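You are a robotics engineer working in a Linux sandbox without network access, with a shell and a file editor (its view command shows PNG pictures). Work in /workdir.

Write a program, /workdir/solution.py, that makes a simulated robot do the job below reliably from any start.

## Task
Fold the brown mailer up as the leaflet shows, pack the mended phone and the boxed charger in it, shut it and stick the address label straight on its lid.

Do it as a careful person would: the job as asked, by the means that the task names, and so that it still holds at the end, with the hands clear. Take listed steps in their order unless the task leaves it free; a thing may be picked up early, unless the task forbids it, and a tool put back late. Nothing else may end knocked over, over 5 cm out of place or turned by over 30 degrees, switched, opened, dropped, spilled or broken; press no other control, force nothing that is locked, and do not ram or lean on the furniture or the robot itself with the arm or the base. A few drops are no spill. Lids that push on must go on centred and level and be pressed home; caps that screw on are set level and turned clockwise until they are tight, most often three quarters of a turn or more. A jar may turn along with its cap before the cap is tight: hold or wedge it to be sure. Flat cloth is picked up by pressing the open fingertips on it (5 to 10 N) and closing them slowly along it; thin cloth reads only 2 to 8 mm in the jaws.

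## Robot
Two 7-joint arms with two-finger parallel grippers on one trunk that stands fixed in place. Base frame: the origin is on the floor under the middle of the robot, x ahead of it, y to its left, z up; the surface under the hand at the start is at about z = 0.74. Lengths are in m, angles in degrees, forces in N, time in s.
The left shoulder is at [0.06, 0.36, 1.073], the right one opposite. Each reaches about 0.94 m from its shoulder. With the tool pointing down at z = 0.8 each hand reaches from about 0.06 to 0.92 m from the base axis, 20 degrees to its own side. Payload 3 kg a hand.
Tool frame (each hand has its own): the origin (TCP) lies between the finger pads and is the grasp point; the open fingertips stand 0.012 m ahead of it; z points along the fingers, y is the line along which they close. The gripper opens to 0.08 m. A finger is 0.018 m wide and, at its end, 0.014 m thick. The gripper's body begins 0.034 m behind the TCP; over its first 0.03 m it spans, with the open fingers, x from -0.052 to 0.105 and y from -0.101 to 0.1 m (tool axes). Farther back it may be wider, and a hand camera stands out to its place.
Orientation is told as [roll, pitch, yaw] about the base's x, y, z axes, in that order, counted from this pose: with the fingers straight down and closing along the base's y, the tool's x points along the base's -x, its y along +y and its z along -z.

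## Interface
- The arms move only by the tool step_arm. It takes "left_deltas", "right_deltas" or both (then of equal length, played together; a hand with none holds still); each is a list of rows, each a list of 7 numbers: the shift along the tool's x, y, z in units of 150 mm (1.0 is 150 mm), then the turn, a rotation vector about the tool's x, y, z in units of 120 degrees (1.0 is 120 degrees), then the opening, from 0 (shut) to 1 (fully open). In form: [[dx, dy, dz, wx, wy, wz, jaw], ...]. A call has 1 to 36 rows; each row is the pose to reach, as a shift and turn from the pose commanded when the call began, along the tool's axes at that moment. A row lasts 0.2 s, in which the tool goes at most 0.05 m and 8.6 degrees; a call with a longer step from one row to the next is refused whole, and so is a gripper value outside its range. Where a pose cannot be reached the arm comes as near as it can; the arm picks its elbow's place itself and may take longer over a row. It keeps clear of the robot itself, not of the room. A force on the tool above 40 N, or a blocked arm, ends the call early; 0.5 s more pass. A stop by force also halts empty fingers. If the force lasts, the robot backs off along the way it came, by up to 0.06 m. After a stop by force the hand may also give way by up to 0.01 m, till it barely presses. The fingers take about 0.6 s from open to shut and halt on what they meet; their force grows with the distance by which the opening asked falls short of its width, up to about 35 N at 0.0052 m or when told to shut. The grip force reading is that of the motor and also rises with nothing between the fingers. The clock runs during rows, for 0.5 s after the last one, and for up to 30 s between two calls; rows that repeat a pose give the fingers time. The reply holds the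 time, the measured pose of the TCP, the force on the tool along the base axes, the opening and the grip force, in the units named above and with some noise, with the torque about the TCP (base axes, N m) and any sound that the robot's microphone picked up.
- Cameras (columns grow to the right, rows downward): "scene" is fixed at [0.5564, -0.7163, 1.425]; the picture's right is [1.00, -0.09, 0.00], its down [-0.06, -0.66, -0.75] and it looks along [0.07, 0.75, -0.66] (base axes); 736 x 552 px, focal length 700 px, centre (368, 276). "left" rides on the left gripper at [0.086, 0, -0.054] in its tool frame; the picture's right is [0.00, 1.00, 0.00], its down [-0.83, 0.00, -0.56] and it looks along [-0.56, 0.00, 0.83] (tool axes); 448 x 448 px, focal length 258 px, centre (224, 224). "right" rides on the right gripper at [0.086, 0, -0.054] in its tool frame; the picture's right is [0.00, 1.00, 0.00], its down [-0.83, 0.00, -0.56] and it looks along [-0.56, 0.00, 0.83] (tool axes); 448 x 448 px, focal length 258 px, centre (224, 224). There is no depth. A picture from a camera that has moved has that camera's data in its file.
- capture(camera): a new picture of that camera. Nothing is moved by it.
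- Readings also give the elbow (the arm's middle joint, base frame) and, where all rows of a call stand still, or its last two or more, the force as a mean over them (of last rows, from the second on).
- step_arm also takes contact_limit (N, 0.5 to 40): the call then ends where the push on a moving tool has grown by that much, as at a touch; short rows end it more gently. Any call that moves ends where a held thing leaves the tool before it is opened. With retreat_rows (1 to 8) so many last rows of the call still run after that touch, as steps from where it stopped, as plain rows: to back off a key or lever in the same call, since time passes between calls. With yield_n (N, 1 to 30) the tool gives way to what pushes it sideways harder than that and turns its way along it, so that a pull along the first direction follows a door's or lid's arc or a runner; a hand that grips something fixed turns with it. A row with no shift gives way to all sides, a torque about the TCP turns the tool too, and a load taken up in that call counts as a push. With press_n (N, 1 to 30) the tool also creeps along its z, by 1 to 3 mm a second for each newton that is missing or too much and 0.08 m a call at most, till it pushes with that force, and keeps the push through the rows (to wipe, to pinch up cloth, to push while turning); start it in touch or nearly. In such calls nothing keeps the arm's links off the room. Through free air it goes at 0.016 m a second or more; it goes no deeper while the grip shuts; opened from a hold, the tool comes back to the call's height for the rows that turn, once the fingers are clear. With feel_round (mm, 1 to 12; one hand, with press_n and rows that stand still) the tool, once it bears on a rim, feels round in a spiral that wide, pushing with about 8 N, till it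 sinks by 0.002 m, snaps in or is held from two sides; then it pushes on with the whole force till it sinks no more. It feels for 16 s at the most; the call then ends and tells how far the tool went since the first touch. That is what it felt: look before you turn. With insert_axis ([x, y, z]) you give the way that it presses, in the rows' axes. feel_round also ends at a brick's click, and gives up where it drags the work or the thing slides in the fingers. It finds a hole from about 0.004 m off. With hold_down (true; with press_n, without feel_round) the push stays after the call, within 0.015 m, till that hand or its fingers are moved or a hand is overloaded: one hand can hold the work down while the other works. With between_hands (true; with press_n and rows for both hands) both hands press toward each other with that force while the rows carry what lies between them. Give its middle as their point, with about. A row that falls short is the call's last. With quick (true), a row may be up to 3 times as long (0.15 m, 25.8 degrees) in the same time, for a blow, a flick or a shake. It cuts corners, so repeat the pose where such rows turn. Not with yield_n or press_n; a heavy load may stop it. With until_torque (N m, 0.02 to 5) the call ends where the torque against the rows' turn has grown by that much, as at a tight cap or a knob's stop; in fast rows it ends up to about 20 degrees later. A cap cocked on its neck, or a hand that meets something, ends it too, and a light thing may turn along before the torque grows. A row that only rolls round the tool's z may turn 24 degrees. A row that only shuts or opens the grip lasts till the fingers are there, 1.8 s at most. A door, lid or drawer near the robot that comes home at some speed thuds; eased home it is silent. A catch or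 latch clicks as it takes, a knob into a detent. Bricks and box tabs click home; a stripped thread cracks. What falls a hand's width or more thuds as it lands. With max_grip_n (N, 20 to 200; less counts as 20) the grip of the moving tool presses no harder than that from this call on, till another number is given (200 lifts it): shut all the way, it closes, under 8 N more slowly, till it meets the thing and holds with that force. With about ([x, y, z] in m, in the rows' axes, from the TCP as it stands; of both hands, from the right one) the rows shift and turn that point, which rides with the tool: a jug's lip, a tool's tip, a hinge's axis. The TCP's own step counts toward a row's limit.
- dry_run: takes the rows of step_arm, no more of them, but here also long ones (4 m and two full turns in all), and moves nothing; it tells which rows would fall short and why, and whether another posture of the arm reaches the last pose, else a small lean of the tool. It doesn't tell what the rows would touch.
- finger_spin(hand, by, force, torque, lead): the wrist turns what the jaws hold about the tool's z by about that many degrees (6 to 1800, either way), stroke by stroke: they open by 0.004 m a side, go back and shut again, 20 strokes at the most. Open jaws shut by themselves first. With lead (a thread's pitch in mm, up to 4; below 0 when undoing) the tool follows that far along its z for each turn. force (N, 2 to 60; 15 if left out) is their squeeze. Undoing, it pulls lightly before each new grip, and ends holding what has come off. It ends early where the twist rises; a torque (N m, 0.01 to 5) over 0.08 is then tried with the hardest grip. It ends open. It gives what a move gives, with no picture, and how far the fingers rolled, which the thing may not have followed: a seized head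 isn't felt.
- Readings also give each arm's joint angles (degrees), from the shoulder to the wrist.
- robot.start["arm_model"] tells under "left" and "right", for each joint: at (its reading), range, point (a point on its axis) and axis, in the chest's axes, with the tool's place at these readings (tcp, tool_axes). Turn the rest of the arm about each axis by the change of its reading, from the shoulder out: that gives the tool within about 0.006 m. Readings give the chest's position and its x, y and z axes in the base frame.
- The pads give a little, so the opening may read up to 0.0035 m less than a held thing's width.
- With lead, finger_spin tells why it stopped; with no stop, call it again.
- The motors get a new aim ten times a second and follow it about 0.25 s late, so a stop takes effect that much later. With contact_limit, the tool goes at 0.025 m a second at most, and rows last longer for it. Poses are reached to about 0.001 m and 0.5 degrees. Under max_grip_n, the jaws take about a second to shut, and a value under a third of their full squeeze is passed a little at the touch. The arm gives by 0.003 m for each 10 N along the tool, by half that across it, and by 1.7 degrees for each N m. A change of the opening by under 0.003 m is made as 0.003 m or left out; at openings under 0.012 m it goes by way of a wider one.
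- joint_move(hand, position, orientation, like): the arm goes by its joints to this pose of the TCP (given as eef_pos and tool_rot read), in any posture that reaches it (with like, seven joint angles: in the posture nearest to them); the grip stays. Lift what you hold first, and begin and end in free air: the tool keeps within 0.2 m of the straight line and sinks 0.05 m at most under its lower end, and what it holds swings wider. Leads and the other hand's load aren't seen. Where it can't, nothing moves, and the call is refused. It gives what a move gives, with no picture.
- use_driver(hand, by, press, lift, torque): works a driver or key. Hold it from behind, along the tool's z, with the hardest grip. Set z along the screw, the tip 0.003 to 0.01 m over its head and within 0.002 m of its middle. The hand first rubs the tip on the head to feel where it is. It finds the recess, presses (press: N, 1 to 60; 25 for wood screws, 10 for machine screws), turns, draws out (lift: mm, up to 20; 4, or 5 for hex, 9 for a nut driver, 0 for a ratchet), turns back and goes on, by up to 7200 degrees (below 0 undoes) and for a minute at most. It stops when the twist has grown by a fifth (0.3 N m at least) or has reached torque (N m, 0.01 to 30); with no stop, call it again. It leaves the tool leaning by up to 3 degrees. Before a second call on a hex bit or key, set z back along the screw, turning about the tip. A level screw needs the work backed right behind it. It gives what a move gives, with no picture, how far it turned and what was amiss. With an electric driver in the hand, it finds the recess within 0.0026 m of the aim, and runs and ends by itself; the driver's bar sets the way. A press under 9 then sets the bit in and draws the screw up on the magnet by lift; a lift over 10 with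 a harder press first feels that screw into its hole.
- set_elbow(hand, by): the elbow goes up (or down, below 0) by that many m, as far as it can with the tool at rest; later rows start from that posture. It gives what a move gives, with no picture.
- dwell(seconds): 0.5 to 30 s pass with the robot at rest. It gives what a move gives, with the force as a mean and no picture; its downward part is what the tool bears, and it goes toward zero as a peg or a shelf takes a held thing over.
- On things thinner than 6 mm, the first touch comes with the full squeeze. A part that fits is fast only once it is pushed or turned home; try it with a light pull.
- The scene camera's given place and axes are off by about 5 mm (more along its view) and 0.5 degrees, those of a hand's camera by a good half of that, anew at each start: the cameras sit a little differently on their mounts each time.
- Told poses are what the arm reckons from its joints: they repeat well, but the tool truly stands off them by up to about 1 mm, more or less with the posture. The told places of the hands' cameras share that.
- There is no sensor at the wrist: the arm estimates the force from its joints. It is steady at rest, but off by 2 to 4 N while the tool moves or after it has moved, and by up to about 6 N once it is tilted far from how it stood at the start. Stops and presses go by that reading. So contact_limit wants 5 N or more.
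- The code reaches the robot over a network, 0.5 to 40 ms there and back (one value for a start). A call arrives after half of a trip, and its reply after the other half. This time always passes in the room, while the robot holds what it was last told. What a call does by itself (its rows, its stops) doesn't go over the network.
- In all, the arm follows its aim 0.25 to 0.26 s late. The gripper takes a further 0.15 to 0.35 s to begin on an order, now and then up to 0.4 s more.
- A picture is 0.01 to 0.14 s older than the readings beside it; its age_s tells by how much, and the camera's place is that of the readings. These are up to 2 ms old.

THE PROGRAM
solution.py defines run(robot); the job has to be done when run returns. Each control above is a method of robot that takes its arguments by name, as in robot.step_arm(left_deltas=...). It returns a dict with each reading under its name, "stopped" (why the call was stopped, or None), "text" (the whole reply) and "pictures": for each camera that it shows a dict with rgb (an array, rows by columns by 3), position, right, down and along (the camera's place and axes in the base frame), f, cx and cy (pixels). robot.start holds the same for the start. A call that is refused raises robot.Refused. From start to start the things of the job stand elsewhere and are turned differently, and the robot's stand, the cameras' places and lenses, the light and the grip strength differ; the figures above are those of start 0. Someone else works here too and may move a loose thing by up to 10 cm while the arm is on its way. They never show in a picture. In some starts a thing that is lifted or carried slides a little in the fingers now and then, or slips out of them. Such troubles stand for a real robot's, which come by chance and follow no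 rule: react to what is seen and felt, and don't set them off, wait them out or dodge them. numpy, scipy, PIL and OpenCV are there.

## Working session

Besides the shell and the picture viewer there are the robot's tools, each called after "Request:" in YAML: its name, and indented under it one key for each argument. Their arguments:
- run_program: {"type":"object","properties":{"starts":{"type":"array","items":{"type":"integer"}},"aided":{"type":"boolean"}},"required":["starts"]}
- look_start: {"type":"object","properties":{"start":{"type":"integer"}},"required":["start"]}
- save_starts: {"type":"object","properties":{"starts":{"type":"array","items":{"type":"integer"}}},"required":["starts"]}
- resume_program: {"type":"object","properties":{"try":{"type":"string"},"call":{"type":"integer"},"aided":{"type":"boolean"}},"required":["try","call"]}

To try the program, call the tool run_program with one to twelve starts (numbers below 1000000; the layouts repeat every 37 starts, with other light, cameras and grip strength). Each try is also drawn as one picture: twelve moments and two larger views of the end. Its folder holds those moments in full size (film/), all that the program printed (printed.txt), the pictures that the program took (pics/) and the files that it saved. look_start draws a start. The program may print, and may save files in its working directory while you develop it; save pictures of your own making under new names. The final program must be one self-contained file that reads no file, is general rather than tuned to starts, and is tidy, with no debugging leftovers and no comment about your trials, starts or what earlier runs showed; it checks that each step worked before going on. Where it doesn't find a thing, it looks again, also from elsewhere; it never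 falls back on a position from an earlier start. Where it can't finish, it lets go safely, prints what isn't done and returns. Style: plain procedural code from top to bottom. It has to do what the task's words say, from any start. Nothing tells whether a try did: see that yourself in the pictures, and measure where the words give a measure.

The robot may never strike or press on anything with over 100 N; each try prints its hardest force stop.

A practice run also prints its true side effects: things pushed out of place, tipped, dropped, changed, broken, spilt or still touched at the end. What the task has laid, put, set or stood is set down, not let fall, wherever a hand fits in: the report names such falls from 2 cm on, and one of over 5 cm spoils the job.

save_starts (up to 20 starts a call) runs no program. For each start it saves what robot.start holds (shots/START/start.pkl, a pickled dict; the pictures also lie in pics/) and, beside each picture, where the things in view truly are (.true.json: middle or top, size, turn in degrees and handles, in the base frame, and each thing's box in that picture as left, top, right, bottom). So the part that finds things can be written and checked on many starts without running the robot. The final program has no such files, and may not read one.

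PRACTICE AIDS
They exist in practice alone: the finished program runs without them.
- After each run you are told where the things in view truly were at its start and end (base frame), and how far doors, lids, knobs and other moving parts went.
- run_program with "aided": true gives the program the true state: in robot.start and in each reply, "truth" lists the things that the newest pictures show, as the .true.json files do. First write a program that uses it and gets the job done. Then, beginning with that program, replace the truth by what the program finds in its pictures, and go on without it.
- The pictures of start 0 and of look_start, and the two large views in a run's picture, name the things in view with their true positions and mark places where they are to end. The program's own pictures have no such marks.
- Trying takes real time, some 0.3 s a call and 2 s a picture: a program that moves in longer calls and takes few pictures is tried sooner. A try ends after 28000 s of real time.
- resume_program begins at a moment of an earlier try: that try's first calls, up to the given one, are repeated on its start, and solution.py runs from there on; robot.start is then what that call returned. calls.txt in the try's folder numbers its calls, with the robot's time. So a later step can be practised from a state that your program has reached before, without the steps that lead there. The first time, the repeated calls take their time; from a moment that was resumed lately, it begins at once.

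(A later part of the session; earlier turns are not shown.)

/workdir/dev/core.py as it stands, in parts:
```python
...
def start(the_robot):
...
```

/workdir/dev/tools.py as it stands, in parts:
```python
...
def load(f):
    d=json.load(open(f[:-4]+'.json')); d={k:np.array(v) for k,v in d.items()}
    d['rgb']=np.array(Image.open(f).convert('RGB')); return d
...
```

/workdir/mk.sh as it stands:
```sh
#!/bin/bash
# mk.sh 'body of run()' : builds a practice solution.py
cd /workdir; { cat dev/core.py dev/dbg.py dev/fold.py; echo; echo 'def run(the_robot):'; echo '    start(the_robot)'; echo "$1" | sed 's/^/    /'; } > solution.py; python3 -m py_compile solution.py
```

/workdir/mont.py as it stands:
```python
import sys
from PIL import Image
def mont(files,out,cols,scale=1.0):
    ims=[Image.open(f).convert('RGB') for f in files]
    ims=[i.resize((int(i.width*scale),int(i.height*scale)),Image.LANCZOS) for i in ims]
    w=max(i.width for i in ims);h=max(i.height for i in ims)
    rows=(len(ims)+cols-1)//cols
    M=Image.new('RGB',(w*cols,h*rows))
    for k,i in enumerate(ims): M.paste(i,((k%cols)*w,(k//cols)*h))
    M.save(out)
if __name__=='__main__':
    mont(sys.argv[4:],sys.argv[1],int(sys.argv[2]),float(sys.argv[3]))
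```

```bash
cd /workdir; cat dev/fold.py; cat dev/dbg.py; cat dev/play.py; tail -30 solution.py
```

```text
def pin(hand, point, opening=80, lean=15, newtons=22, camera=0, toward=0):
    """Press the fingertips on a point of the mailer and keep them there."""
    travel(hand, raised(at(hand, point, camera, (lean, toward), (9, 0), opening), 6))
    touch_down(hand, 14, 8)
    hold_down(hand, newtons)


def pin_side(hand):
    pin(hand, (128, 0, 3), opening=66)


def stand_clear(hand, point=(210, -60, 170)):
    travel(hand, at(hand, point, -90, opening=aim[hand][2]), height=150)


def fold_front_wall():
    def pusher(angle, radius=58, drop=0):
        point = (30, -51.5 - radius * cos(angle) - 1.5 * sin(angle), 1.5 + radius * sin(angle) - 1.5 * cos(angle) - drop)
        return at(RIGHT, point, 0, finger=(0, -13))
    stand_clear(RIGHT)
    pin(LEFT, (52, 55, 3), lean=22, newtons=25)
    travel(RIGHT, pusher(0, 68, 7))
    go(RIGHT, pusher(0, 54.5, 7), step=4)
    state('in')
    go(RIGHT, *[pusher(a, 54.5 + a / 40, 7) for a in range(5, 61, 5)])
    state('60')
    go(RIGHT, *[pusher(a, 57 + (60 - a) / 5, 9) for a in range(55, 19, -5)])
    state('rest')
    true_frame()
    pin(LEFT, (52, 112, 3), lean=22, newtons=25)
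    go(RIGHT, pusher(22, 66, 10), *[pusher(a, 56, 10) for a in range(25, 91, 5)])
    state('90')
    go(RIGHT, *[pusher(a, 47) for a in range(95, 161, 5)])
    state('160')
    go(RIGHT, *[pusher(a, 47) for a in range(150, 59, -10)])
    state('rest')


def flip_back_ear(side):
    def pusher(x, z):
        return at(side, (x, 73, z), -90, finger=(0, 13))
    def on_arc(angle, radius, drop=0):
        return pusher(87.5 + radius * cos(angle), floor + radius * sin(angle) - drop)
    travel(side, pusher(143, 5))
    floor = 5 - touch_down(side, 10) + .6
    go(side, pusher(143, floor), on_arc(0, 44.5), step=3)
    state('in')
    go(side, *[on_arc(a, 44.5) for a in range(6, 49, 6)])
    state('48')
    go(side, *[on_arc(a, 45 + (48 - a) / 5) for a in range(42, 5, -6)], pusher(143, 3))
    state('rest')
    go(side, pusher(143, 3), *[on_arc(a, 45, 10) for a in range(20, 91, 10)])
    state('90')
    go(side, *[pusher(87.5 + 37 * cos(a), 3 + 37 * sin(a)) for a in range(100, 151, 10)], pusher(42, 14), pusher(40, 6))
    state('170')
    go(side, pusher(50, 30), pusher(75, 60), pusher(100, 70))
    state('rest')


def fold_front_ear(side):
    def finger_at(x, y, opening=80, z=27):
        return at(side, (x, y, z), 0, finger=(0, -opening / 2 - 6.5), opening=opening)
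    def around(angle, radius=35):
        return finger_at(87.5 + radius * cos(angle), -56 + radius * sin(angle), z=np.interp(angle, (-45, 20), (21, 27)))
    travel(side, around(-65))
    go(side, *[around(a) for a in range(-55, 46, 10)])
    state('45')
    go(side, *[around(a) for a in range(55, 116, 10)])
    state('115')
    go(side, *[finger_at(73, -24, o) for o in (70, 60, 50, 40, 30, 30)])
    state('closed')
    go(side, *[finger_at(x, -52.5 + o, o) for x, o in ((68, 26), (63, 21), (59, 16), (57, 12), (56, 8), (56, 6), (56, 6))])
    state('squeezed')
    go(side, *[finger_at(56, -56 + o, o) for o in (14, 24, 36, 50, 60, 60)])
    go(side, raised(aim[side], 60))
    state('rest')


def slide_mailer(hand, side, origin, axes):
    travel(hand, at(side, (87.5, 76, 16), -90, opening=40))
    jaws(hand, 0)
    go(hand, raised(aim[hand], 2))
    place, rotation, _ = aim[hand]
    change = axes @ frame['axes'].T
    go(hand, (origin + change @ (place - frame['origin']), change @ rotation, 0), step=20, swing=6)
    go(hand, raised(aim[hand], -2))
    jaws(hand, 30)
    go(hand, raised(aim[hand], 60))


def raise_back_wall():
    """The left fingertips ride the slanted edge of the left back ear up and over, and stay on it."""
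    def on_ear(angle, press):
        out, up = 36 - .54 * press, 46 - .84 * press
        point = (87.5, 51.5 + up * cos(angle) - out * sin(angle), 1.5 + up * sin(angle) + out * cos(angle))
        return at(LEFT, point, -90, (30, 0), finger=(np.interp(angle, (50, 64), (9, 0)), -13))
    travel(LEFT, on_ear(0, -8))
    go(LEFT, on_ear(0, 2), step=3)
    state('on')
    go(LEFT, *[on_ear(a, 2.5) for a in range(5, 46, 5)])
    state('45')
    go(LEFT, *[on_ear(a, 2.5) for a in range(50, 91, 5)])
    state('90')


def raise_back_wall_by_grip(side):
    def on_ear(angle, lean, opening):
        point = (87.5, 51.5 + 33 * cos(angle) - 38 * sin(angle), 1.5 + 33 * sin(angle) + 38 * cos(angle))
        return at(side, point, -90, (lean, -90), opening=opening, back=-12)
    travel(side, on_ear(0, -35, 30))
    jaws(side, 0)
    go(side, *[on_ear(a, a - 35, 0) for a in range(5, 56, 5)])
    state('55')
    go(side, *[on_ear(a, a - 35, 0) for a in range(50, 24, -5)])
    jaws(side, 24)
    go(side, on_ear(24, -44, 24))
    jaws(side, 0)
    state('regrip')
    go(side, *[on_ear(a, a - 68, 0) for a in range(30, 91, 5)])
    state('90')


def hold_back_ear():
    travel(LEFT, raised(at(LEFT, (87.5, 24, 56), -75, (35, 0)), 14), height=150)
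    touch_down(LEFT, 24, 7)
    hold_down(LEFT, 20)


def side_point(outer, inner, along):
    """Point on the outside of the inner wall, for these angles of the outer and inner wall to the table."""
    top = (outer + inner) / 2
    x = 91 + 58 * cos(outer) + 6.6 * cos(top) + along * cos(inner) + 1.5 * sin(inner)
    z = 1.5 + 58 * sin(outer) + 6.6 * sin(top) + along * sin(inner) - 1.5 * cos(inner)
    return x, z


def roll_side(side):
    def pusher(x, z, opening=0, edge=13):
        return at(side, (x, -22, z), -90, finger=(0, opening / 2 + edge), opening=opening)
    def on_edge(outer, inner, squeeze=0, drop=0):
        x, z = side_point(outer, inner, 56 - squeeze)
        return pusher(x, z + floor - drop)
    travel(side, pusher(222, 5))
    floor = 5 - touch_down(side, 10) + .6
    go(side, pusher(222, floor), on_edge(0, 0, 2.5), step=3)
    state('in')
    go(side, *[on_edge(a, a * 2.3, 2.5) for a in range(3, 34, 3)])
    state('33')
    go(side, *[on_edge(a, a * 2.3, -(33 - a) / 3) for a in range(30, 5, -6)], pusher(224, 14))
    state('rest')
    go(side, pusher(222, 8), *[on_edge(a, a * 2.3, 1, 10) for a in range(12, 40, 3)])
    state('39')
    x, z = side_point(39, 90, 46)
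    go(side, *[pusher(x, z, o) for o in range(10, 81, 10)], pusher(x, z, 80))
    go(side, *[pusher(*side_point(o, i, 47), 80) for o, i in np.linspace((42, 95), (86, 180), 12)])
    state('180')
    go(side, *[pusher(*side_point(87, i, 34), 80, 0) for i in (185, 195, 205)])
    state('205')
    def clamp(inner):
        x, z = side_point(90, inner, 34)
        return pusher(x, z, 93 - x, 0)
    go(side, *[pusher(*side_point(88, 205, 34), o, 0) for o in (72, 64, 56, 48, 42, 42)])
    state('clamp')
    go(side, *[clamp(i) for i in range(210, 251, 5)])
    state('250')
    go(side, *[clamp(i) for i in range(255, 271, 5)])
    jaws(side, 6)
    state('270')
    go(side, (None, None, 30), (None, None, 30))
    go(side, raised(aim[side], 60))
    state('rest')
np.set_printoptions(precision=1, suppress=True, linewidth=200)
TRUTH = {}
def truth(cams=('right', 'left', 'scene'), need=None):
    TRUTH.clear()
    for c in cams:
        for t in robot.capture(camera=c).get('truth') or []: TRUTH[t['name']] = t
        if need and all(n in TRUTH for n in need): break
    return TRUTH
def true_frame():
    t = truth(need=['brown mailer']).get('brown mailer')
    if t is None: print('   (mailer unseen)'); return
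    frame.update(origin=vec(t['centre'][0] * 1000, t['centre'][1] * 1000, 740), axes=spin(t['yaw']))
def short(n): return ''.join(w[0] for w in n.split()[2:-1]) + n.split()[-1][:2]
def state(tag='', only=None, cams=('right', 'left', 'scene')):
    T = truth(cams); m = T.get('brown mailer'); s = ''
    if m:
        d = local(vec(*m['centre']) * 1000); s = f"d=({d[0]:.0f},{d[1]:.0f},{d[2]:.0f}) dyaw={(m['yaw'] - np.degrees(np.arctan2(frame['axes'][1, 0], frame['axes'][0, 0])) + 180) % 360 - 180:.0f} tilt={m['tilt']}"
    A = ' '.join(f"{short(n)}={t['now']:.0f}" for n, t in sorted(T.items()) if 'moves' in t and 'mailer' in n and (abs(t['now']) > 2.5 if only is None else any(short(n).startswith(o) for o in only.split())))
    F = ' '.join(f"{NAME[h][0].upper()}{(force(h) @ frame['axes']).round().astype(int)}" for h in NAME if np.abs(force(h)).max() > 2.5)
    print(f'{tag}: {A} | {s} | {F}', ('| ' + robot.contacts()) if 'sim' in vars(robot) else '')
    if 'sim' in vars(robot): robot.snap(tag)
import sys,time; sys.path.insert(0,'/workdir/dev')
import sim
for f in ('core','dbg','fold'): exec(compile(open(f'/workdir/dev/{f}.py').read(),f,'exec'))
def begin(st=None,**kw):
    r=sim.Robot(st,**kw); start(r); true_frame(); return r
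EARS={"front wall":(76,76),**{f"{a} {b} ear":(90,90 if b=="back" else 95) for a in("left","right") for b in("front","back")}}
exec(sys.argv[1])
    state('45')
    go(side, *[around(a) for a in range(55, 116, 10)])
    state('115')
    go(side, *[finger_at(73, -24, o) for o in (70, 60, 50, 40, 30, 30)])
    state('closed')
    go(side, *[finger_at(x, -52.5 + o, o) for x, o in ((68, 26), (63, 21), (59, 16), (57, 12), (56, 8), (56, 6), (56, 6))])
    state('squeezed')
    go(side, *[finger_at(56, -56 + o, o) for o in (14, 24, 36, 50, 60, 60)])
    go(side, raised(aim[side], 60))
    state('rest')


def slide_mailer(hand, side, origin, axes):
    travel(hand, at(side, (87.5, 76, 16), -90, opening=40))
    jaws(hand, 0)
    go(hand, raised(aim[hand], 2))
    place, rotation, _ = aim[hand]
    change = axes @ frame['axes'].T
    go(hand, (origin + change @ (place - frame['origin']), change @ rotation, 0), step=20, swing=6)
    go(hand, raised(aim[hand], -2))
    jaws(hand, 30)
    go(hand, raised(aim[hand], 60))

def run(the_robot):
    start(the_robot)
    true_frame(); stand_clear(RIGHT); pin_side(LEFT); flip_back_ear(RIGHT); stand_clear(LEFT); true_frame()
    slide_mailer(RIGHT, RIGHT, vec(450, -130, 740), spin(-90)); true_frame(); print(frame['origin'])
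    fold_front_wall()
    stand_clear(RIGHT); pin_side(LEFT); true_frame(); fold_front_ear(RIGHT)
    stand_clear(LEFT); pin_side(RIGHT); true_frame(); flip_back_ear(LEFT); true_frame(); fold_front_ear(LEFT)
```

```bash
cd /workdir; cat dev/sim.py
```

```text
"""Rough replica (floating hands) with the robot's API, for designing paths."""
import numpy as np, mujoco, cv2, pickle, os
from scipy.spatial.transform import Rotation as Rot
from scipy.spatial import ConvexHull
R0 = np.diag([-1., 1., -1.])
def rect(x0, x1, y0, y1): return [(x0, y0), (x1, y0), (x1, y1), (x0, y1)]
PAN = {'base': (None, None, None, 0, [rect(-82, 82, -51.5, 51.5)] + [[(s * x, y) for x, y in r] for s in (1, -1) for r in (rect(82, 87, 11, 51.5), rect(82, 87, -51.5, -11), rect(87, 91, -51.5, 51.5))]),
       'front wall': ('base', (0, -51.5), (-1, 0, 0), 175, [rect(-87.5, -10, -109.5, -51.5), rect(10, 87.5, -109.5, -51.5), rect(-10, 10, -100, -51.5)]),
       'back wall': ('base', (0, 51.5), (1, 0, 0), 175, [rect(-87.5, 87.5, 51.5, 109.4)]),
       'lid': ('back wall', (0, 109.4), (1, 0, 0), 159, [rect(-79.5, 79.5, 109.4, 209.1)]),
       'tuck flap': ('lid', (0, 209.1), (1, 0, 0), 149, [[(-74.5, 209.1), (74.5, 209.1), (74.5, 239), (68.6, 253), (54.5, 259), (-54.5, 259), (-68.6, 253), (-74.5, 239)]])}
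for s, n in ((1, 'right'), (-1, 'left')):
    m = lambda P, t=1: [[(s * x, t * y) for x, y in P]]
    ear = [(87.5, 54), (135, 54), (135, 90), (110, 106), (87.5, 107)]
    PAN[n + ' front ear'] = ('front wall', (s * 87.5, -54), (0, -s, 0), 53, m(ear, -1))
    PAN[n + ' back ear'] = ('back wall', (s * 87.5, 54), (0, -s, 0), 53, m(ear))
    PAN[n + ' outer wall'] = ('base', (s * 91, 0), (0, -s, 0), 103, m(rect(91, 149, -52, 52)))
    PAN[n + ' wall top'] = (n + ' outer wall', (s * 149, 0), (0, -s, 0), 100, m(rect(149, 155.6, -50, 50)))
    PAN[n + ' inner wall'] = (n + ' wall top', (s * 155.6, 0), (0, -s, 0), 96, m([(155.6, -48), (211.5, -45.5), (211.5, 45.5), (155.6, 48)]) + m(rect(211.5, 214, -8, 8)))
    PAN[n + ' lid wing'] = ('lid', (s * 79.5, 111), (0, -s, 0), 91, m([(79.5, 111), (100, 120), (117, 138), (128, 153), (128, 183), (79.5, 202)]))
def box(x0, x1, y0, y1, z0, z1): return [(x, y, z) for x in (x0, x1) for y in (y0, y1) for z in (z0, z1)]
def cyl(r, z0, z1, cx=0, cy=0): return [(cx + r * np.cos(a), cy + r * np.sin(a), z) for a in np.arange(12) * np.pi / 6 for z in (z0, z1)]
CAM = [tuple(np.array([86, 0, -54]) + Rot.from_euler('y', -34, degrees=True).apply(p)) for p in box(-18, 18, -18, 18, -24, 4)]
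HAND = {'body': box(-19, 19, -97, 97, -34, -36) + box(-26, 26, -101, 101, -42, -60) + box(-31, 31, -85, 85, -70, -100) + box(-20, 20, -102, 102, -60, -100),
        'sensor': box(-52, -30, -18, 18, -80, -40), 'camera': CAM, 'stalk': [(x, y, z + d) for x, z in ((28, -98), (90, -66)) for y in (-6, 6) for d in (-6, 6)],
        'link7': cyl(44, -100, -250), 'knob': box(-20, 20, 0, 90, -112, -150)}
FING = {'pad': box(-9, 9, 0, 13, -7, 12), 'slant': [(x, y, z) for x in (-9, 9) for y, z in ((6, -7), (13, -7), (15, -23), (24, -23))], 'mount': box(-10, 10, 10, 24, -34, -23)}
def build(mu_t, mu_c, mu_f):
    assets, S = [], {}
    def geom(name, pts, o=(0, 0, 0), extra=''):
        P = (np.array(pts, float) - o) / 1000; S[name] = P
        lo, hi = P.min(0), P.max(0)
        if len(P) == 8 and all(len(np.unique(P[:, i].round(6))) == 2 for i in range(3)):
            S[name] = P - (lo + hi) / 2
            return f'<geom name="{name}" type="box" pos="{" ".join(map(str, (lo + hi) / 2))}" size="{" ".join(map(str, (hi - lo) / 2))}" {extra}/>'
        assets.append(f'<mesh name="{name}" vertex="{" ".join(map(str, P.ravel()))}"/>')
        return f'<geom name="{name}" type="mesh" mesh="{name}" {extra}/>'
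    def panel(n, po):
        par, piv, ax, L, polys = PAN[n]; o = np.array([*(piv or (0, 0)), 1.5])
        x = f'<body name="{n}" pos="{" ".join(map(str, (o - po) / 1000))}">'
        x += '<freejoint name="mailer"/>' if par is None else f'<joint name="{n}" axis="{" ".join(map(str, ax))}" stiffness="{.4 * L / 175}" damping="{.004 * L / 175}" armature="2e-5" range="-100 172" frictionloss="{.008 * L / 175}"/>'
        for i, p in enumerate(polys): x += geom(f'{n}#{i}', [(a, b, z) for a, b in p for z in (0, 3)], o, f'density="200" friction="{mu_c}"')
        return x + ''.join(panel(k, o) for k in PAN if PAN[k][0] == n) + '</body>'
    w = panel('base', np.zeros(3))
    for h, ct in (('left', 2), ('right', 4)):
        e = f'contype="{ct}" conaffinity="{7 - ct}" density="1" '
        w += f'<body name="{h}" gravcomp="1"><freejoint name="{h}"/><inertial pos="0 0 0" mass="3" diaginertia=".03 .03 .03"/>' + ''.join(geom(f'{h[0].upper()}.{k}', v, extra=e + 'friction=".6"') for k, v in HAND.items())
        for s in (1, -1):
            w += f'<body name="{h}{s}" gravcomp="1"><joint name="{h}{s}" type="slide" axis="0 {s} 0" range="0 .04" damping="150"/><inertial pos="0 0 0" mass=".1" diaginertia="1e-4 1e-4 1e-4"/>'
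            w += ''.join(geom(f'{h[0].upper()}.{k}{"+" if s > 0 else "-"}', [(x, s * y, z) for x, y, z in v], extra=e + f'friction="{mu_f}"') for k, v in FING.items()) + '</body>'
        w += '</body>'
    for n, sz, ms in (('mended phone', (25, 59, 8.5), .1), ('boxed charger', (26, 37, 9.5), .05)):
        w += f'<body name="{n}"><freejoint name="{n}"/>' + geom(n, box(-sz[0], sz[0], -sz[1], sz[1], -sz[2], sz[2]), extra=f'mass="{ms}" friction=".5"') + '</body>'
    xml = f'''<mujoco><option timestep=".001" integrator="implicitfast" cone="elliptic" impratio="10"/><default><geom solref=".003 1" solimp=".98 .995 .001"/></default><asset>{"".join(assets)}</asset>
    <worldbody><geom name="table" type="box" pos=".925 0 .69" size=".5 1 .05" friction="{mu_t}" priority="1"/>{w}</worldbody>
    <equality>{"".join(f'<joint joint1="{h}1" joint2="{h}-1" solref=".004 1"/>' for h in ("left", "right"))}</equality></mujoco>'''
    return mujoco.MjModel.from_xml_string(xml)
class Refused(Exception): pass
class Robot:
    Refused = Refused
    def __init__(s, state=None, at=(.52, -.06, -90), mu_t=.8, mu_c=.7, mu_f=.8, angles=None):
        s.m = m = build(mu_t, mu_c, mu_f); s.d = d = mujoco.MjData(m); s.sim = True
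        s.hn = [n for n in PAN if n != 'base']; s.hq = np.array([m.joint(n).qposadr[0] for n in s.hn])
        s.put('mailer', (at[0], at[1], .7415), Rot.from_euler('z', at[2], degrees=True).as_matrix())
        s.put('mended phone', (.5, .6, .7485), np.eye(3)); s.put('boxed charger', (.7, .6, .7495), np.eye(3))
        s.cmd = {'left': [np.array([.54, .25, 1.03]), R0, 1.], 'right': [np.array([.6, -.25, 1.]), R0, 1.]}
        for h in s.cmd:
            s.put(h, *s.cmd[h][:2])
            for k in (1, -1): d.joint(f'{h}{k}').qpos = .04
        s.push = {'left': np.zeros(3), 'right': np.zeros(3)}; s.rest = np.zeros(16); s.aim = {h: list(c) for h, c in s.cmd.items()}; s.grip = {h: 35 for h in s.cmd}
        if state:
            z = pickle.load(open(f'/workdir/dev/states/{state}.pkl', 'rb')); d.qpos[:] = z['q']; s.rest = z['rest']; s.cmd = z['cmd']; s.push = z['push']; s.aim = z['aim']
        for n, (a, r) in (angles or {}).items(): i = s.hn.index(n); d.qpos[s.hq[i]] = np.radians(a); s.rest[i] = r
        s.F = {h: np.zeros(3) for h in s.cmd}; s.touch = {}; s.frames = []; s.film = 0
        mujoco.mj_forward(m, d); s.run(.1); s.start = s.reply()
    def put(s, n, p, R): s.d.joint(n).qpos[:] = [*p, *Rot.from_matrix(R).as_quat(scalar_first=True)]
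    def save(s, name):
        os.makedirs('/workdir/dev/states', exist_ok=True)
        pickle.dump(dict(q=s.d.qpos.copy(), rest=s.rest, cmd=s.cmd, push=s.push, aim=s.aim), open(f'/workdir/dev/states/{name}.pkl', 'wb'))
    def pose(s, h): b = s.d.body(h); return b.xpos.copy(), b.xmat.reshape(3, 3).copy()
    def run(s, T, goal=None, lim=40, F0=None):
        m, d = s.m, s.d; n = max(1, round(T / .005)); a0 = {h: list(a) for h, a in s.aim.items()}
        rv = {h: Rot.from_matrix(g[1] @ a0[h][1].T).as_rotvec() for h, g in (goal or {}).items()}
        for i in range(n):
            for h in s.cmd:
                if goal and h in goal:
                    t = (i + 1) / n; s.aim[h][0] = a0[h][0] + t * (goal[h][0] - a0[h][0]); s.aim[h][1] = cv2.Rodrigues(rv[h] * t)[0] @ a0[h][1]
                s.aim[h][2] += np.clip(s.cmd[h][2] - s.aim[h][2], -.005 / .6, .005 / .6)
            th = np.degrees(d.qpos[s.hq])
            s.rest = np.maximum(s.rest, np.where(th > 0, .575 * (th - 14.5), np.minimum(th - 14.5, -200)))
            s.rest = np.minimum(s.rest, np.where(th < 0, .575 * (th + 14.5), th + 14.5))
            m.qpos_spring[s.hq] = np.radians(s.rest)
            for k in range(5):
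                for h in s.cmd:
                    b = d.body(h); R = b.xmat.reshape(3, 3); j = d.joint(h); e = s.aim[h][0] - b.xpos; z = R[:, 2]
                    F = 6667 * e - 3334 * z * (z @ e) + s.push[h]; s.F[h] += .05 * (-F + 220 * j.qvel[:3] - s.F[h])
                    E = s.aim[h][1] @ R.T
                    b.xfrc_applied[:3] = F - 220 * j.qvel[:3]
                    b.xfrc_applied[3:] = 33.7 * .5 * np.array([E[2, 1] - E[1, 2], E[0, 2] - E[2, 0], E[1, 0] - E[0, 1]]) - 1.8 * R @ j.qvel[3:]
                    for q in (1, -1):
                        jj = d.joint(f'{h}{q}'); jj.qfrc_applied = min(s.grip[h], max(-s.grip[h], 13000 * (s.aim[h][2] * .04 - (.002 if s.aim[h][2] == 0 else 0) - jj.qpos[0])))
                mujoco.mj_step(m, d)
            if i % 10 == 0: s.log()
            for h in (goal or {}):
                if np.linalg.norm(s.F[h]) > 40: return f'{h} hand: force passed its limit at 40 N'
                if F0 and np.linalg.norm(s.F[h] - F0[h]) > lim: return 'the push grew by as much as was asked'
    def log(s):
        f = np.zeros(6); acc = {}
        for i in range(s.d.ncon):
            c = s.d.contact[i]; k = tuple(sorted(s.m.geom(g).name.split('#')[0] for g in c.geom)); mujoco.mj_contactForce(s.m, s.d, i, f); acc[k] = acc.get(k, 0) + f[0]
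        for k, v in acc.items(): s.touch[k] = max(s.touch.get(k, 0), v)
    def contacts(s, lim=1.):
        sh = lambda n: n if n[1] == '.' or ' ' not in n else ''.join(w[0] for w in n.split()[:-1]) + n.split()[-1][:2]
        o = ' '.join(f'{sh(a)}/{sh(b)}={v:.0f}' for (a, b), v in sorted(s.touch.items()) if v > lim and not ('table' in (a, b) and a[1] != '.')); s.touch = {}; return o
    def truth(s):
        out = [dict(name='brown mailer ' + n, now=round(float(np.degrees(s.d.qpos[q])), 1), moves='turns') for n, q in zip(s.hn, s.hq)]
        for n, b in (('brown mailer', 'base'), ('mended phone',) * 2, ('boxed charger',) * 2):
            p, R = s.pose(b); out.append(dict(name=n, centre=p, yaw=round(float(np.degrees(np.arctan2(R[1, 0], R[0, 0]))), 1), tilt=round(float(np.degrees(np.arccos(min(1, R[2, 2]))))))) 
        return out
    def reply(s, stopped=None):
        r = dict(stopped=stopped, text='', clock=s.d.time, truth=s.truth(), pictures={c: {} for c in ('left', 'right', 'scene')})
        for h in s.cmd:
            p, R = s.pose(h); r[h + '_eef_pos'] = p; r[h + '_tool_rot'] = Rot.from_matrix(R @ R0).as_euler('xyz', degrees=True)
            r[h + '_wrist_force'] = s.F[h].copy(); r[h + '_finger_gap'] = float(2 * s.d.joint(h + '1').qpos[0])
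        return r
    def capture(s, camera): return s.reply()
    def dwell(s, seconds): s.run(min(seconds, 1)); return s.reply()
    def step_arm(s, left_deltas=None, right_deltas=None, contact_limit=None, press_n=None, hold_down=False, insert_axis=None, max_grip_n=None):
        rows = {h: r for h, r in (('left', left_deltas), ('right', right_deltas)) if r}; c0 = {h: list(s.cmd[h]) for h in rows}; F0 = {h: s.F[h].copy() for h in rows}; stop = None
        for h in rows:
            s.push[h] = np.zeros(3)
            if max_grip_n: s.grip[h] = min(35, max_grip_n)
        for i in range(len(next(iter(rows.values())))):
            T = .2
            for h, r in rows.items():
                r = np.array(r[i]); p, R = c0[h][0] + c0[h][1] @ r[:3] * .15, c0[h][1] @ Rot.from_rotvec(np.radians(r[3:6] * 120)).as_matrix()
                dist = np.linalg.norm(p - s.cmd[h][0])
                if dist > .0501: raise Refused('step too long')
                if contact_limit: T = max(T, dist / .025)
                if dist < 1e-6 and r[6] != s.cmd[h][2]: T = max(T, .7)
                s.cmd[h] = [p, R, r[6]]
                if press_n: s.push[h] = c0[h][1] @ np.array(insert_axis or (0, 0, 1.)) * press_n * min(1, (i + 1) / 3)
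            stop = s.run(T, {h: s.cmd[h] for h in rows}, contact_limit or 99, F0 if contact_limit else None)
            if s.film and i % s.film == s.film - 1: s.snap()
            if stop: break
        if stop or press_n:
            for h in rows:
                if stop: s.push[h] *= 0
                s.cmd[h][:2] = s.pose(h); s.aim[h][:2] = s.pose(h)
        s.run(.25)
        if press_n and not hold_down:
            for h in rows: s.push[h] *= 0
        return s.reply(stop)
    view = dict(az=-90, el=25, c=(0, 30, 50), w=420)
    def snap(s, tag='', **kw): s.frames.append(render(s.m, s.d, tag, **{**s.view, **kw}))
    def sheet(s, f='/workdir/view/a.png', cols=4, most=16):
        fr = s.frames if len(s.frames) <= most else [s.frames[int(i)] for i in np.linspace(0, len(s.frames) - 1, most)]
        fr = fr + [fr[0] * 0] * (-len(fr) % cols); cv2.imwrite(f, np.vstack([np.hstack(fr[i:i + cols]) for i in range(0, len(fr), cols)])); s.frames = []
_H = {}
def render(m, d, tag, az, el, c, w, size=(400, 300), frame=None):
    """orthographic; az = direction (mailer frame) from which it is seen"""
    b = d.body('base'); yaw = np.arctan2(b.xmat[3], b.xmat[0]); o = np.array([*b.xpos[:2], .74]); M = Rot.from_euler('z', yaw).as_matrix()
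    a, e = np.radians([az, el]); out = np.array([np.cos(a) * np.cos(e), np.sin(a) * np.cos(e), np.sin(e)]); rt = np.array([-np.sin(a), np.cos(a), 0]); A = np.array([rt, -np.cross(out, rt), out])
    img = np.full((size[1], size[0], 3), 235, np.uint8); zb = np.full(size[::-1], -1e9); idb = np.zeros(size[::-1], int); k = size[0] / w
    for g in range(1, m.ngeom):
        if g not in _H:
            P = np.array(box(-1, 1, -1, 1, -1, 1)) * m.geom_size[g] if m.geom_type[g] == 6 else m.mesh_vert[m.mesh_vertadr[m.geom_dataid[g]]:][:m.mesh_vertnum[m.geom_dataid[g]]].astype(float)
            _H[g] = P, ConvexHull(P)
        P, H = _H[g]; R = d.geom_xmat[g].reshape(3, 3); Q = (((P @ R.T + d.geom_xpos[g] - o) @ M) * 1000 - c) @ A.T * k + [size[0] / 2, size[1] / 2, 0]; N = H.equations[:, :3] @ R.T @ M @ A.T; nm = m.geom(g).name
        col = np.array((230, 170, 150) if nm[:2] == 'L.' else (150, 150, 235) if nm[:2] == 'R.' else (90, 190, 90) if nm[:4] in ('mend', 'boxe') else (90, 160, 215))
        for t, n in zip(H.simplices, N):
            if n[2] < .02: continue
            T = Q[t]; x0, y0 = np.maximum(T[:, :2].min(0).astype(int), 0); x1, y1 = np.minimum(T[:, :2].max(0).astype(int) + 2, size)
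            if x1 <= x0 or y1 <= y0: continue
            mk = np.zeros((y1 - y0, x1 - x0), np.uint8); cv2.fillConvexPoly(mk, ((T[:, :2] - [x0, y0]) * 16).astype(np.int32), 1, shift=4)
            yy, xx = np.mgrid[y0:y1, x0:x1]; z = np.clip(T[0, 2] - (n[0] * (xx - T[0, 0]) + n[1] * (yy - T[0, 1])) / n[2], T[:, 2].min(), T[:, 2].max()); ok = (mk > 0) & (z > zb[y0:y1, x0:x1])
            zb[y0:y1, x0:x1][ok] = z[ok]; idb[y0:y1, x0:x1][ok] = m.geom_bodyid[g]; img[y0:y1, x0:x1][ok] = col * (.65 + .35 * n @ np.array([.4, -.6, .69]))
    img[:-1, :-1][(idb[1:, :-1] != idb[:-1, :-1]) | (idb[:-1, 1:] != idb[:-1, :-1])] = 40
    cv2.putText(img, f'{tag} {d.time:.1f}', (3, 14), 0, .45, (0, 0, 0)); img[-1] = img[:, -1] = 0
    return img
```

```bash
cd /workdir; ls runs; ls runs/021_start2 runs/021_start2/film; cat runs/021_start2/calls.txt | tail -50; cat shots/2/*/*scene*.true.json 2>/dev/null | head -c 3000; ls shots/2; nproc; free -g
```

```text
003_start0
004_start2
005_start2
006_start2
007_start2
008_start2
009_start2
010_start2
011_start2
012_start2
013_start2
014_start2
015_start2
016_start2
017_start2
018_start2
019_start2
020_start2
021_start2
runs/021_start2:
calls.txt
film
film.png
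pics
printed.txt
solution.py

runs/021_start2/film:
00_0s.png
01_18s.png
02_25s.png
03_47s.png
04_60s.png
05_75s.png
06_94s.png
07_104s.png
08_120s.png
09_128s.png
10_137s.png
11_144s.png
106 112.2 s capture
107 114.5 s step_arm
108 116.7 s step_arm
109 118.2 s step_arm
110 118.2 s capture
111 118.2 s capture
112 118.2 s capture
113 120.3 s step_arm
114 120.3 s capture
115 120.3 s capture
116 120.4 s capture
117 122.5 s step_arm
118 122.5 s capture
119 122.5 s capture
120 122.5 s capture
121 124.9 s step_arm
122 124.9 s capture
123 124.9 s capture
124 124.9 s capture
125 127.0 s step_arm
126 127.0 s capture
127 127.0 s capture
128 127.1 s capture
129 128.2 s step_arm
130 128.2 s capture
131 128.2 s capture
132 128.2 s capture
133 128.3 s capture
134 132.3 s step_arm
135 135.0 s step_arm
136 135.1 s capture
137 135.1 s capture
138 135.1 s capture
139 137.0 s step_arm
140 137.0 s capture
141 137.0 s capture
142 137.0 s capture
143 138.8 s step_arm
144 138.8 s capture
145 138.8 s capture
146 138.8 s capture
147 140.7 s step_arm
148 140.7 s capture
149 140.8 s capture
150 140.8 s capture
151 143.1 s step_arm
152 143.8 s step_arm
153 143.8 s capture
154 143.8 s capture
155 143.8 s capture
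{"time_s": 0.0, "things": [{"name": "brown mailer", "centre": [0.515, -0.114, 0.741], "size": [0.181, 0.103, 0.003], "yaw": -87.0, "tilt": 0, "foot_top_z": [0.74, 0.743], "box": [344, 283, 440, 361]}, {"name": "mended phone", "centre": [0.464, 0.164, 0.748], "size": [0.05, 0.118, 0.017], "yaw": -140.0, "tilt": 0, "foot_top_z": [0.74, 0.757], "box": [318, 408, 375, 494]}, {"name": "brown mailer inside", "top": [0.519, -0.114, 0.743], "size": [0.137, 0.076], "yaw": -87.0}, {"name": "boxed charger", "centre": [0.675, 0.098, 0.749], "size": [0.052, 0.074, 0.019], "yaw": -34.0, "tilt": 0, "foot_top_z": [0.74, 0.759], "box": [210, 344, 271, 391]}, {"name": "address label", "centre": [0.684, -0.37, 0.815], "size": [0.058, 0.076, 0.0], "yaw": -94.0, "tilt": 0, "foot_top_z": [0.815, 0.816], "box": [346, 189, 392, 208]}, {"name": "brown mailer right inner wall", "centre": [0.524, -0.298, 0.741], "handles": [[0.525, -0.319, 0.741]], "moves": "turns", "axis": [-1.0, -0.05, 0.0], "pivot": [0.523, -0.269, 0.741], "now": -0.0, "shut_open": [90.0, 0.0], "box": [399, 252, 455, 278]}, {"name": "brown mailer right wall top", "centre": [0.522, -0.266, 0.741], "moves": "turns", "axis": [-1.0, -0.05, 0.0], "pivot": [0.522, -0.263, 0.741], "now": -0.0, "shut_open": [90.0, 0.0], "box": [398, 266, 448, 279]}, {"name": "brown mailer right outer wall", "centre": [0.521, -0.234, 0.741], "moves": "turns", "axis": [-1.0, -0.05, 0.0], "pivot": [0.519, -0.205, 0.741], "now": -0.0, "shut_open": [90.0, 0.0], "box": [386, 267, 450, 296]}, {"name": "label feeder", "centre": [0.729, -0.374, 0.777], "size": [0.12, 0.118, 0.075], "yaw": -94.0, "tilt": 0, "foot_top_z": [0.74, 0.815], "box": [311, 178, 387, 242]}, {"name": "brown mailer right back ear", "centre": [0.599, -0.22, 0.741], "handles": [[0.596, -0.237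, 0.741]], "moves": "turns", "axis": [-1.0, -0.05, 0.0], "pivot": [0.6, -0.198, 0.741], "now": 0.0, "shut_open": [90.0, 0.0], "box": [357, 266, 392, 284]}, {"name": "keypad", "centre": [0.615, 0.37, 0.756], "size": [0.036, 0.046, 0.008], "yaw": -90.0, "tilt": 0, "foot_top_z": [0.752, 0.76], "box": [111, 512, 165, 552]}, {"name": "brown mailer right front ear", "centre": [0.441, -0.228, 0.741], "handles": [[0.446, -0.244, 0.741]], "moves": "turns", "axis": [-1.0, -0.05, 0.0], "pivot": [0.438, -0.205, 0.741], "now": -0.0, "shut_open": [90.0, 0.0], "box": [441, 284, 472, 304]}, {"name": "brown mailer right lid wing", "centre": [0.68, -0.207, 0.741], "handles": [[0.691, -0.226, 0.741]], "moves": "turns", "axis": [-1.0, -0.05, 0.0], "pivot": [0.677, -0.186, 0.741], "now": 0.0, "shut_open": [90.0, 0.0], "box": [310, 258, 354, 279]}, {"name": "brown mailer left lid wing", "centre": [0.67, -0.006, 0.741], "handles": [[0.679, 0.014, 0.741]], "moves": "turns", "axis": [1.0, 0.05, 0.0], "pivot": [0.669, -0.027, 0.741], "now": 0.0, "shut_open": [90.0, 0.0], "box": [259, 317, 313, 343]}, {"name": "brown mailer left inner wall", "centre": [0.507, 0.07, 0.741], "handles": [[0.506, 0.09, 0.741]]pics
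start.pkl
2
               total        used        free      shared  buff/cache   available
Mem:               3           0           3           0           0           3
Swap:              0           0           0
```

View /workdir/start0/pics/000_scene.png

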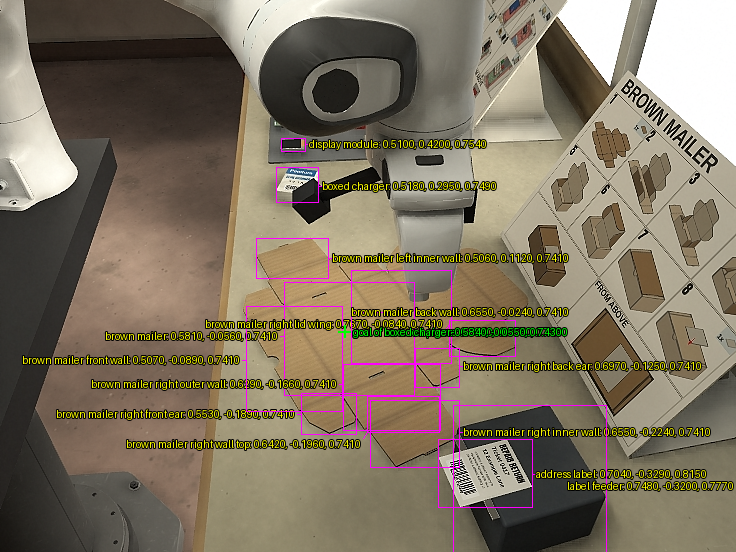

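```bash
cd /workdir; ls runs/021_start2/pics | tail -6; f=$(ls runs/021_start2/pics/*.png | tail -3); python3 mont.py view/a.png 3 1 $f; tail -c 1500 runs/021_start2/printed.txt; ls dev/states
```

```text
165_right.json
165_right.png
166_left.json
166_left.png
167_scene.json
167_scene.png
mit at 40 N (the readings are from after the stop); the commanded pose is now the me
45: fwa=87 lfea=-13 rbea=88 rfea=64 | d=(0,0,1) dyaw=0 tilt=0 | L[-3 -7 21] 
115: fwa=76 lfea=-4 rfea=132 | d=(0,0,1) dyaw=0 tilt=0 | L[-4 -7 21] 
closed: fwa=80 lfea=-4 rbea=88 rfea=134 | d=(0,0,2) dyaw=0 tilt=0 | L[-3 -7 21] 
squeezed: fwa=82 lfea=-8 rbea=88 rfea=172 | d=(-0,-1,2) dyaw=-1 tilt=0 | L[-4 -6 21] R[ 2  4 -2] 
rest: fwa=75 lfea=-4 rbea=88 rfea=96 | d=(-0,-1,1) dyaw=0 tilt=0 | L[-3 -5 20] 
   STOP the left arm fell short
in: fwa=75 lfea=-4 rbea=88 rfea=96 | d=(0,0,1) dyaw=0 tilt=0 | R[-2 -1 21] 
48: fwa=75 lbea=48 lfea=-4 rbea=88 rfea=96 | d=(0,0,1) dyaw=0 tilt=0 | L[-5 -3  4] R[-2 -1 22] 
rest: fwa=75 lbea=20 lfea=-4 rbea=88 rfea=96 | d=(0,0,1) dyaw=0 tilt=0 | R[-2 -1 21] 
90: lbea=90 lfea=-4 rbea=88 rfea=96 | d=(0,1,2) dyaw=0 tilt=0 | R[-3 -1 22] 
170: fwa=75 lbea=172 rbea=88 rfea=96 | d=(0,1,1) dyaw=0 tilt=0 | L[-4 -5  7] R[-2  0 21] 
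rest: fwa=75 lbea=89 rbea=88 rfea=96 | d=(0,1,1) dyaw=0 tilt=0 | R[-2 -1 22] 
45: fwa=93 lbea=88 lfea=63 rbea=88 rfea=96 | d=(0,0,2) dyaw=0 tilt=0 | R[-3 -1 22] 
115: fwa=78 lfea=135 rbea=88 rfea=96 | d=(0,0,1) dyaw=0 tilt=0 | R[-3 -1 22] 
closed: fwa=81 lbea=88 lfea=134 rbea=88 rfea=96 | d=(0,0,2) dyaw=0 tilt=0 | R[-3 -1 22] 
squeezed: fwa=85 lbea=88 lfea=172 rbea=88 rfea=96 | d=(1,-1,2) dyaw=0 tilt=0 | R[-1 -1 20] 
   STOP the left arm fell short
rest: fwa=81 lbea=88 lfea=93 rbea=88 rfea=96 | d=(1,-1,3) dyaw=0 tilt=1 | L[ 1 -4 -2] R[-1 -2 22] 
back1.pkl
back2.pkl
ears-1.pkl
ears1.pkl
front.pkl
right.pkl
```

View /workdir/view/a.png

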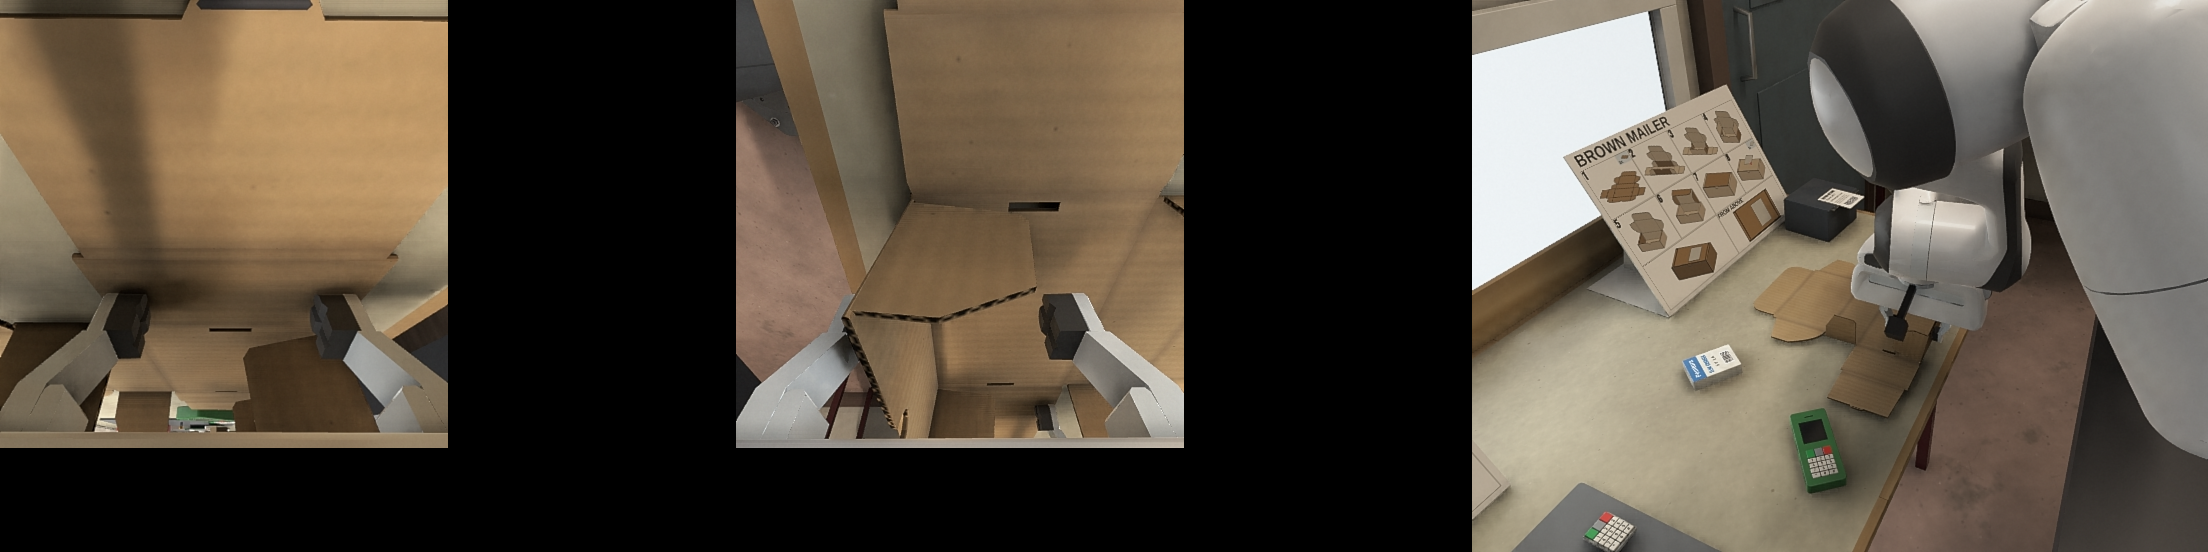

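```bash
cd /workdir; ./mk.sh "true_frame()
print({k:v for k,v in reading.items() if 'joint' in k or 'elbow' in k})
print(robot.dry_run(left_deltas=[[0,0,-.2,0,0,0,.75],[0,0,-.4,0,0,0,.75]])['text'])
r=robot.step_arm(left_deltas=[[0,0,-.2,0,0,0,.75],[0,0,-.4,0,0,0,.75]]); print(r['text'][:900])
print([ (j['range']) for j in robot.start.get('arm_model',{}).get('left',{}).get('joints',[])])"; python3 -c "
import pickle; s=pickle.load(open('shots/2/start.pkl','rb')); print(s['arm_model'])"
```

```text
{'left': {'at': [9.83, 14.14, 5.21, 99.98, -1.32, 66.0, 15.4], 'range': [[-164.0, 164.0], [-99.0, 99.0], [-164.0, 164.0], [6.0, 174.0], [-164.0, 164.0], [-33.0, 179.0], [-209.0, 119.0]], 'point': [[0.06, 0.36, 0.0], [0.06, 0.36, 0.0], [0.1361, 0.3468, 0.3064], [0.2133, 0.3258, 0.2864], [0.5842, 0.2254, 0.2051], [0.5842, 0.2254, 0.2051], [0.6689, 0.202, 0.098]], 'axis': [[0.0, 0.0, -1.0], [0.1707, 0.9853, 0.0], [-0.2407, 0.0417, -0.9697], [0.2567, 0.9662, -0.0222], [-0.8802, 0.2432, 0.4076], [0.2659, 0.964, -0.0011], [0.0013, 0.0008, 1.0]], 'slides': [False, False, False, False, False, False, False], 'tcp': [0.6688, 0.2019, -0.002], 'tool_axes': [[-1.0, 0.0003, 0.0013], [0.0003, 1.0, -0.0008], [-0.0013, -0.0008, -1.0]]}, 'right': {'at': [0.41, -8.77, 3.5, 127.18, 0.61, 61.55, 3.58], 'range': [[-164.0, 164.0], [-99.0, 99.0], [-164.0, 164.0], [6.0, 174.0], [-164.0, 164.0], [-33.0, 179.0], [-209.0, 119.0]], 'point': [[0.06, -0.36, 0.0], [0.06, -0.36, 0.0], [0.0118, -0.3603, 0.3123], [0.0931, -0.3547, 0.3249], [0.4693, -0.3303, 0.2147], [0.4693, -0.3303, 0.2147], [0.5572, -0.3248, 0.1077]], 'axis': [[0.0, 0.0, 1.0], [-0.0071, 1.0, 0.0], [-0.1525, -0.0011, 0.9883], [-0.0674, 0.9977, -0.0093], [0.8778, 0.0549, -0.4759], [-0.0624, 0.9981, 0.0], [0.0006, 0.0001, -1.0]], 'slides': [False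, False, False, False, False, False, False], 'tcp': [0.5573, -0.3248, 0.0077], 'tool_axes': [[-1.0, 0.0001, -0.0006], [0.0001, 1.0, 0.0001], [0.0006, 0.0001, -1.0]]}}
```

Request:
resume_program:
  try: "021_start2"
  call: 151
  aided: true

```text
start 2: the program ran to its end; ended at 144 s after 3 calls; force stops 3, the hardest at 40 N; side effects: parcel front is still touched; parcel right side is still touched; picture: runs/022_start2/film.png
truly, at the start (base frame, m): brown mailer middle [0.515, -0.114, 0.741], turned -87.0 degrees; mended phone middle [0.464, 0.164, 0.748], turned -140.0 degrees; brown mailer inside top [0.519, -0.114, 0.743], turned -87.0 degrees; boxed charger middle [0.675, 0.098, 0.749], turned -34.0 degrees; address label middle [0.684, -0.37, 0.815], turned -94.0 degrees; brown mailer right inner wall middle [0.524, -0.298, 0.741], turned to -0.0 degrees (shut 90.0, open 0.0); brown mailer right wall top middle [0.522, -0.266, 0.741], turned to -0.0 degrees (shut 90.0, open 0.0); brown mailer right outer wall middle [0.521, -0.234, 0.741], turned to -0.0 degrees (shut 90.0, open 0.0); label feeder middle [0.729, -0.374, 0.777], turned -94.0 degrees; brown mailer right back ear middle [0.599, -0.22, 0.741], turned to 0.0 degrees (shut 90.0, open 0.0); keypad middle [0.615, 0.37, 0.756], turned -90.0 degrees; brown mailer right front ear middle [0.441, -0.228, 0.741], turned to -0.0 degrees (shut 90.0, open 0.0); brown mailer right lid wing middle [0.68, -0.207, 0.741], turned to 0.0 degrees (shut 90.0, open 0.0); brown mailer left lid wing middle [0.67, -0.006, 0.741], turned to 0.0 degrees (shut 90.0, open 0.0); brown mailer left inner wall middle [0.507, 0.07, 0.741], turned to -0.0 degrees (shut 90.0, open 0.0);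 brown mailer left back ear middle [0.589, -0.001, 0.741], turned to 0.0 degrees (shut 90.0, open 0.0)
truly, at the end (base frame, m): brown mailer middle [0.451, -0.134, 0.743], turned -89.0 degrees; mended phone middle [0.464, 0.164, 0.748], turned -140.0 degrees; brown mailer inside top [0.455, -0.134, 0.744], turned -89.0 degrees; boxed charger middle [0.675, 0.098, 0.749], turned -34.0 degrees; address label middle [0.684, -0.37, 0.815], turned -94.0 degrees; brown mailer right outer wall middle [0.453, -0.254, 0.741], turned to 0.9 degrees (shut 90.0, open 0.0); brown mailer left front ear middle [0.415, -0.049, 0.775], turned to 92.8 degrees (shut 90.0, open 0.0); brown mailer right wall top middle [0.453, -0.286, 0.741], turned to 0.8 degrees (shut 90.0, open 0.0); brown mailer right front ear middle [0.419, -0.22, 0.772], turned to 96.1 degrees (shut 90.0, open 0.0); brown mailer right inner wall middle [0.454, -0.318, 0.742], turned to 0.2 degrees (shut 90.0, open 0.0); brown mailer front wall middle [0.395, -0.135, 0.771], turned to 81.2 degrees (shut 90.0, open 0.0); brown mailer left outer wall middle [0.448, -0.014, 0.745], turned to -0.1 degrees (shut 90.0, open 0.0); brown mailer right back ear middle [0.531, -0.221, 0.764], turned to 88.1 degrees (shut 90.0, open 0.0); brown mailer left wall top middle [0.448, 0.018, 0.745], turned to 0.8 degrees (shut 90.0, open 0.0); brown mailer left back ear middle [0.528, -0.045, 0.767], turned to 88.2 degrees (shut 90.0, open 0.0); brown mailer back wall middle [0.531, -0.132, 0.743], turned to -0.0 degrees (shut 90.0, open 0.0)
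truly, parts that move: brown mailer right inner wall turns from 90 (shut) to 0 (open) degrees: -0 at the start, -0 to 0.2 on the way, 0.2 at the end; brown mailer right wall top turns from 90 (shut) to 0 (open) degrees: -0 at the start, -0 to 0.8 on the way, 0.8 at the end; brown mailer right outer wall turns from 90 (shut) to 0 (open) degrees: -0 at the start, -0.1 to 0.9 on the way, 0.9 at the end; brown mailer right back ear turns from 90 (shut) to 0 (open) degrees: 0 at the start, 0 to 172 on the way, 88.1 at the end; brown mailer right front ear turns from 90 (shut) to 0 (open) degrees: -0 at the start, -12.6 to 172 on the way, 96.1 at the end; brown mailer right lid wing turns from 90 (shut) to 0 (open) degrees: 0 at the start, 0 to 0.2 on the way, 0.2 at the end; brown mailer left lid wing turns from 90 (shut) to 0 (open) degrees: 0 at the start, 0 to 1.4 on the way, 1.4 at the end; brown mailer left inner wall turns from 90 (shut) to 0 (open) degrees: -0 at the start, -0.1 to -0 on the way, -0.1 at the end
{'left_joint angles': [15.5, 38.7, 33.0, 120.1, -40.1, 32.1, -11.3], 'left_elbow': [0.2909, 0.25, 1.276], 'right_joint angles': [-100.3, -43.6, 121.7, 144.1, 91.3, 48.6, -145.9], 'right_elbow': [0.1741, -0.1271, 1.2721], "left joints allow a turn about the tool's z of": [210.0, -180.0]}
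left hand would fall short: row 1, 2 (row 1: the arm would meet the other arm; short by 0.021 m and 0.0 degrees; no clear posture reaches the last pose from here; it does with the tool turned by [0.0, 15.0, 0.0] degrees about the base axes)
clock: 143.8
left_eef_pos: [0.4189, -0.0771, 0.787]
left_tool_rot: [0.4, -0.1, -89.1]
left_wrist_force: [-3.7, -1.0, -1.3]
left_ft_torque: [0.16, -0.35, -0.11]
left_finger_gap: 0.0601
left_finger_force: 0.5
left_joint angles: [14.8, 37.7, 33.8, 120.6, -39.4, 32.7, -11.9]
left_elbow: [0.2881, 0.2529, 1.2809]
left hand out of reach, approached as far as the arm can: row 1 (row 1: the arm would meet the other arm; short by 0.021 m and 0.0 degrees)
right_eef_pos: [0.4545, -0.2564, 0.7571]
right_tool_rot: [0.0, -14.8, 91.4]
right_wrist_force: [-1.3, 1.2, 21.3]
right_still pressing with: 22
right_ft_torque: [-0.15, -0.04, 0.12]
right_finger_gap: 0.0658
right_finger_force: 0.1
right_joint angles: [-100.3, -43.6, 121.8, 144.1, 91.3, 48.6, -145.9]
right_elbow: [0.1741, -0.1271, 1.2721]
left joints allow a turn about the tool's z of: [200.0, -10.0]
chest position: [-0.0005, 0.0002, 1.0729]
chest a
[]
```

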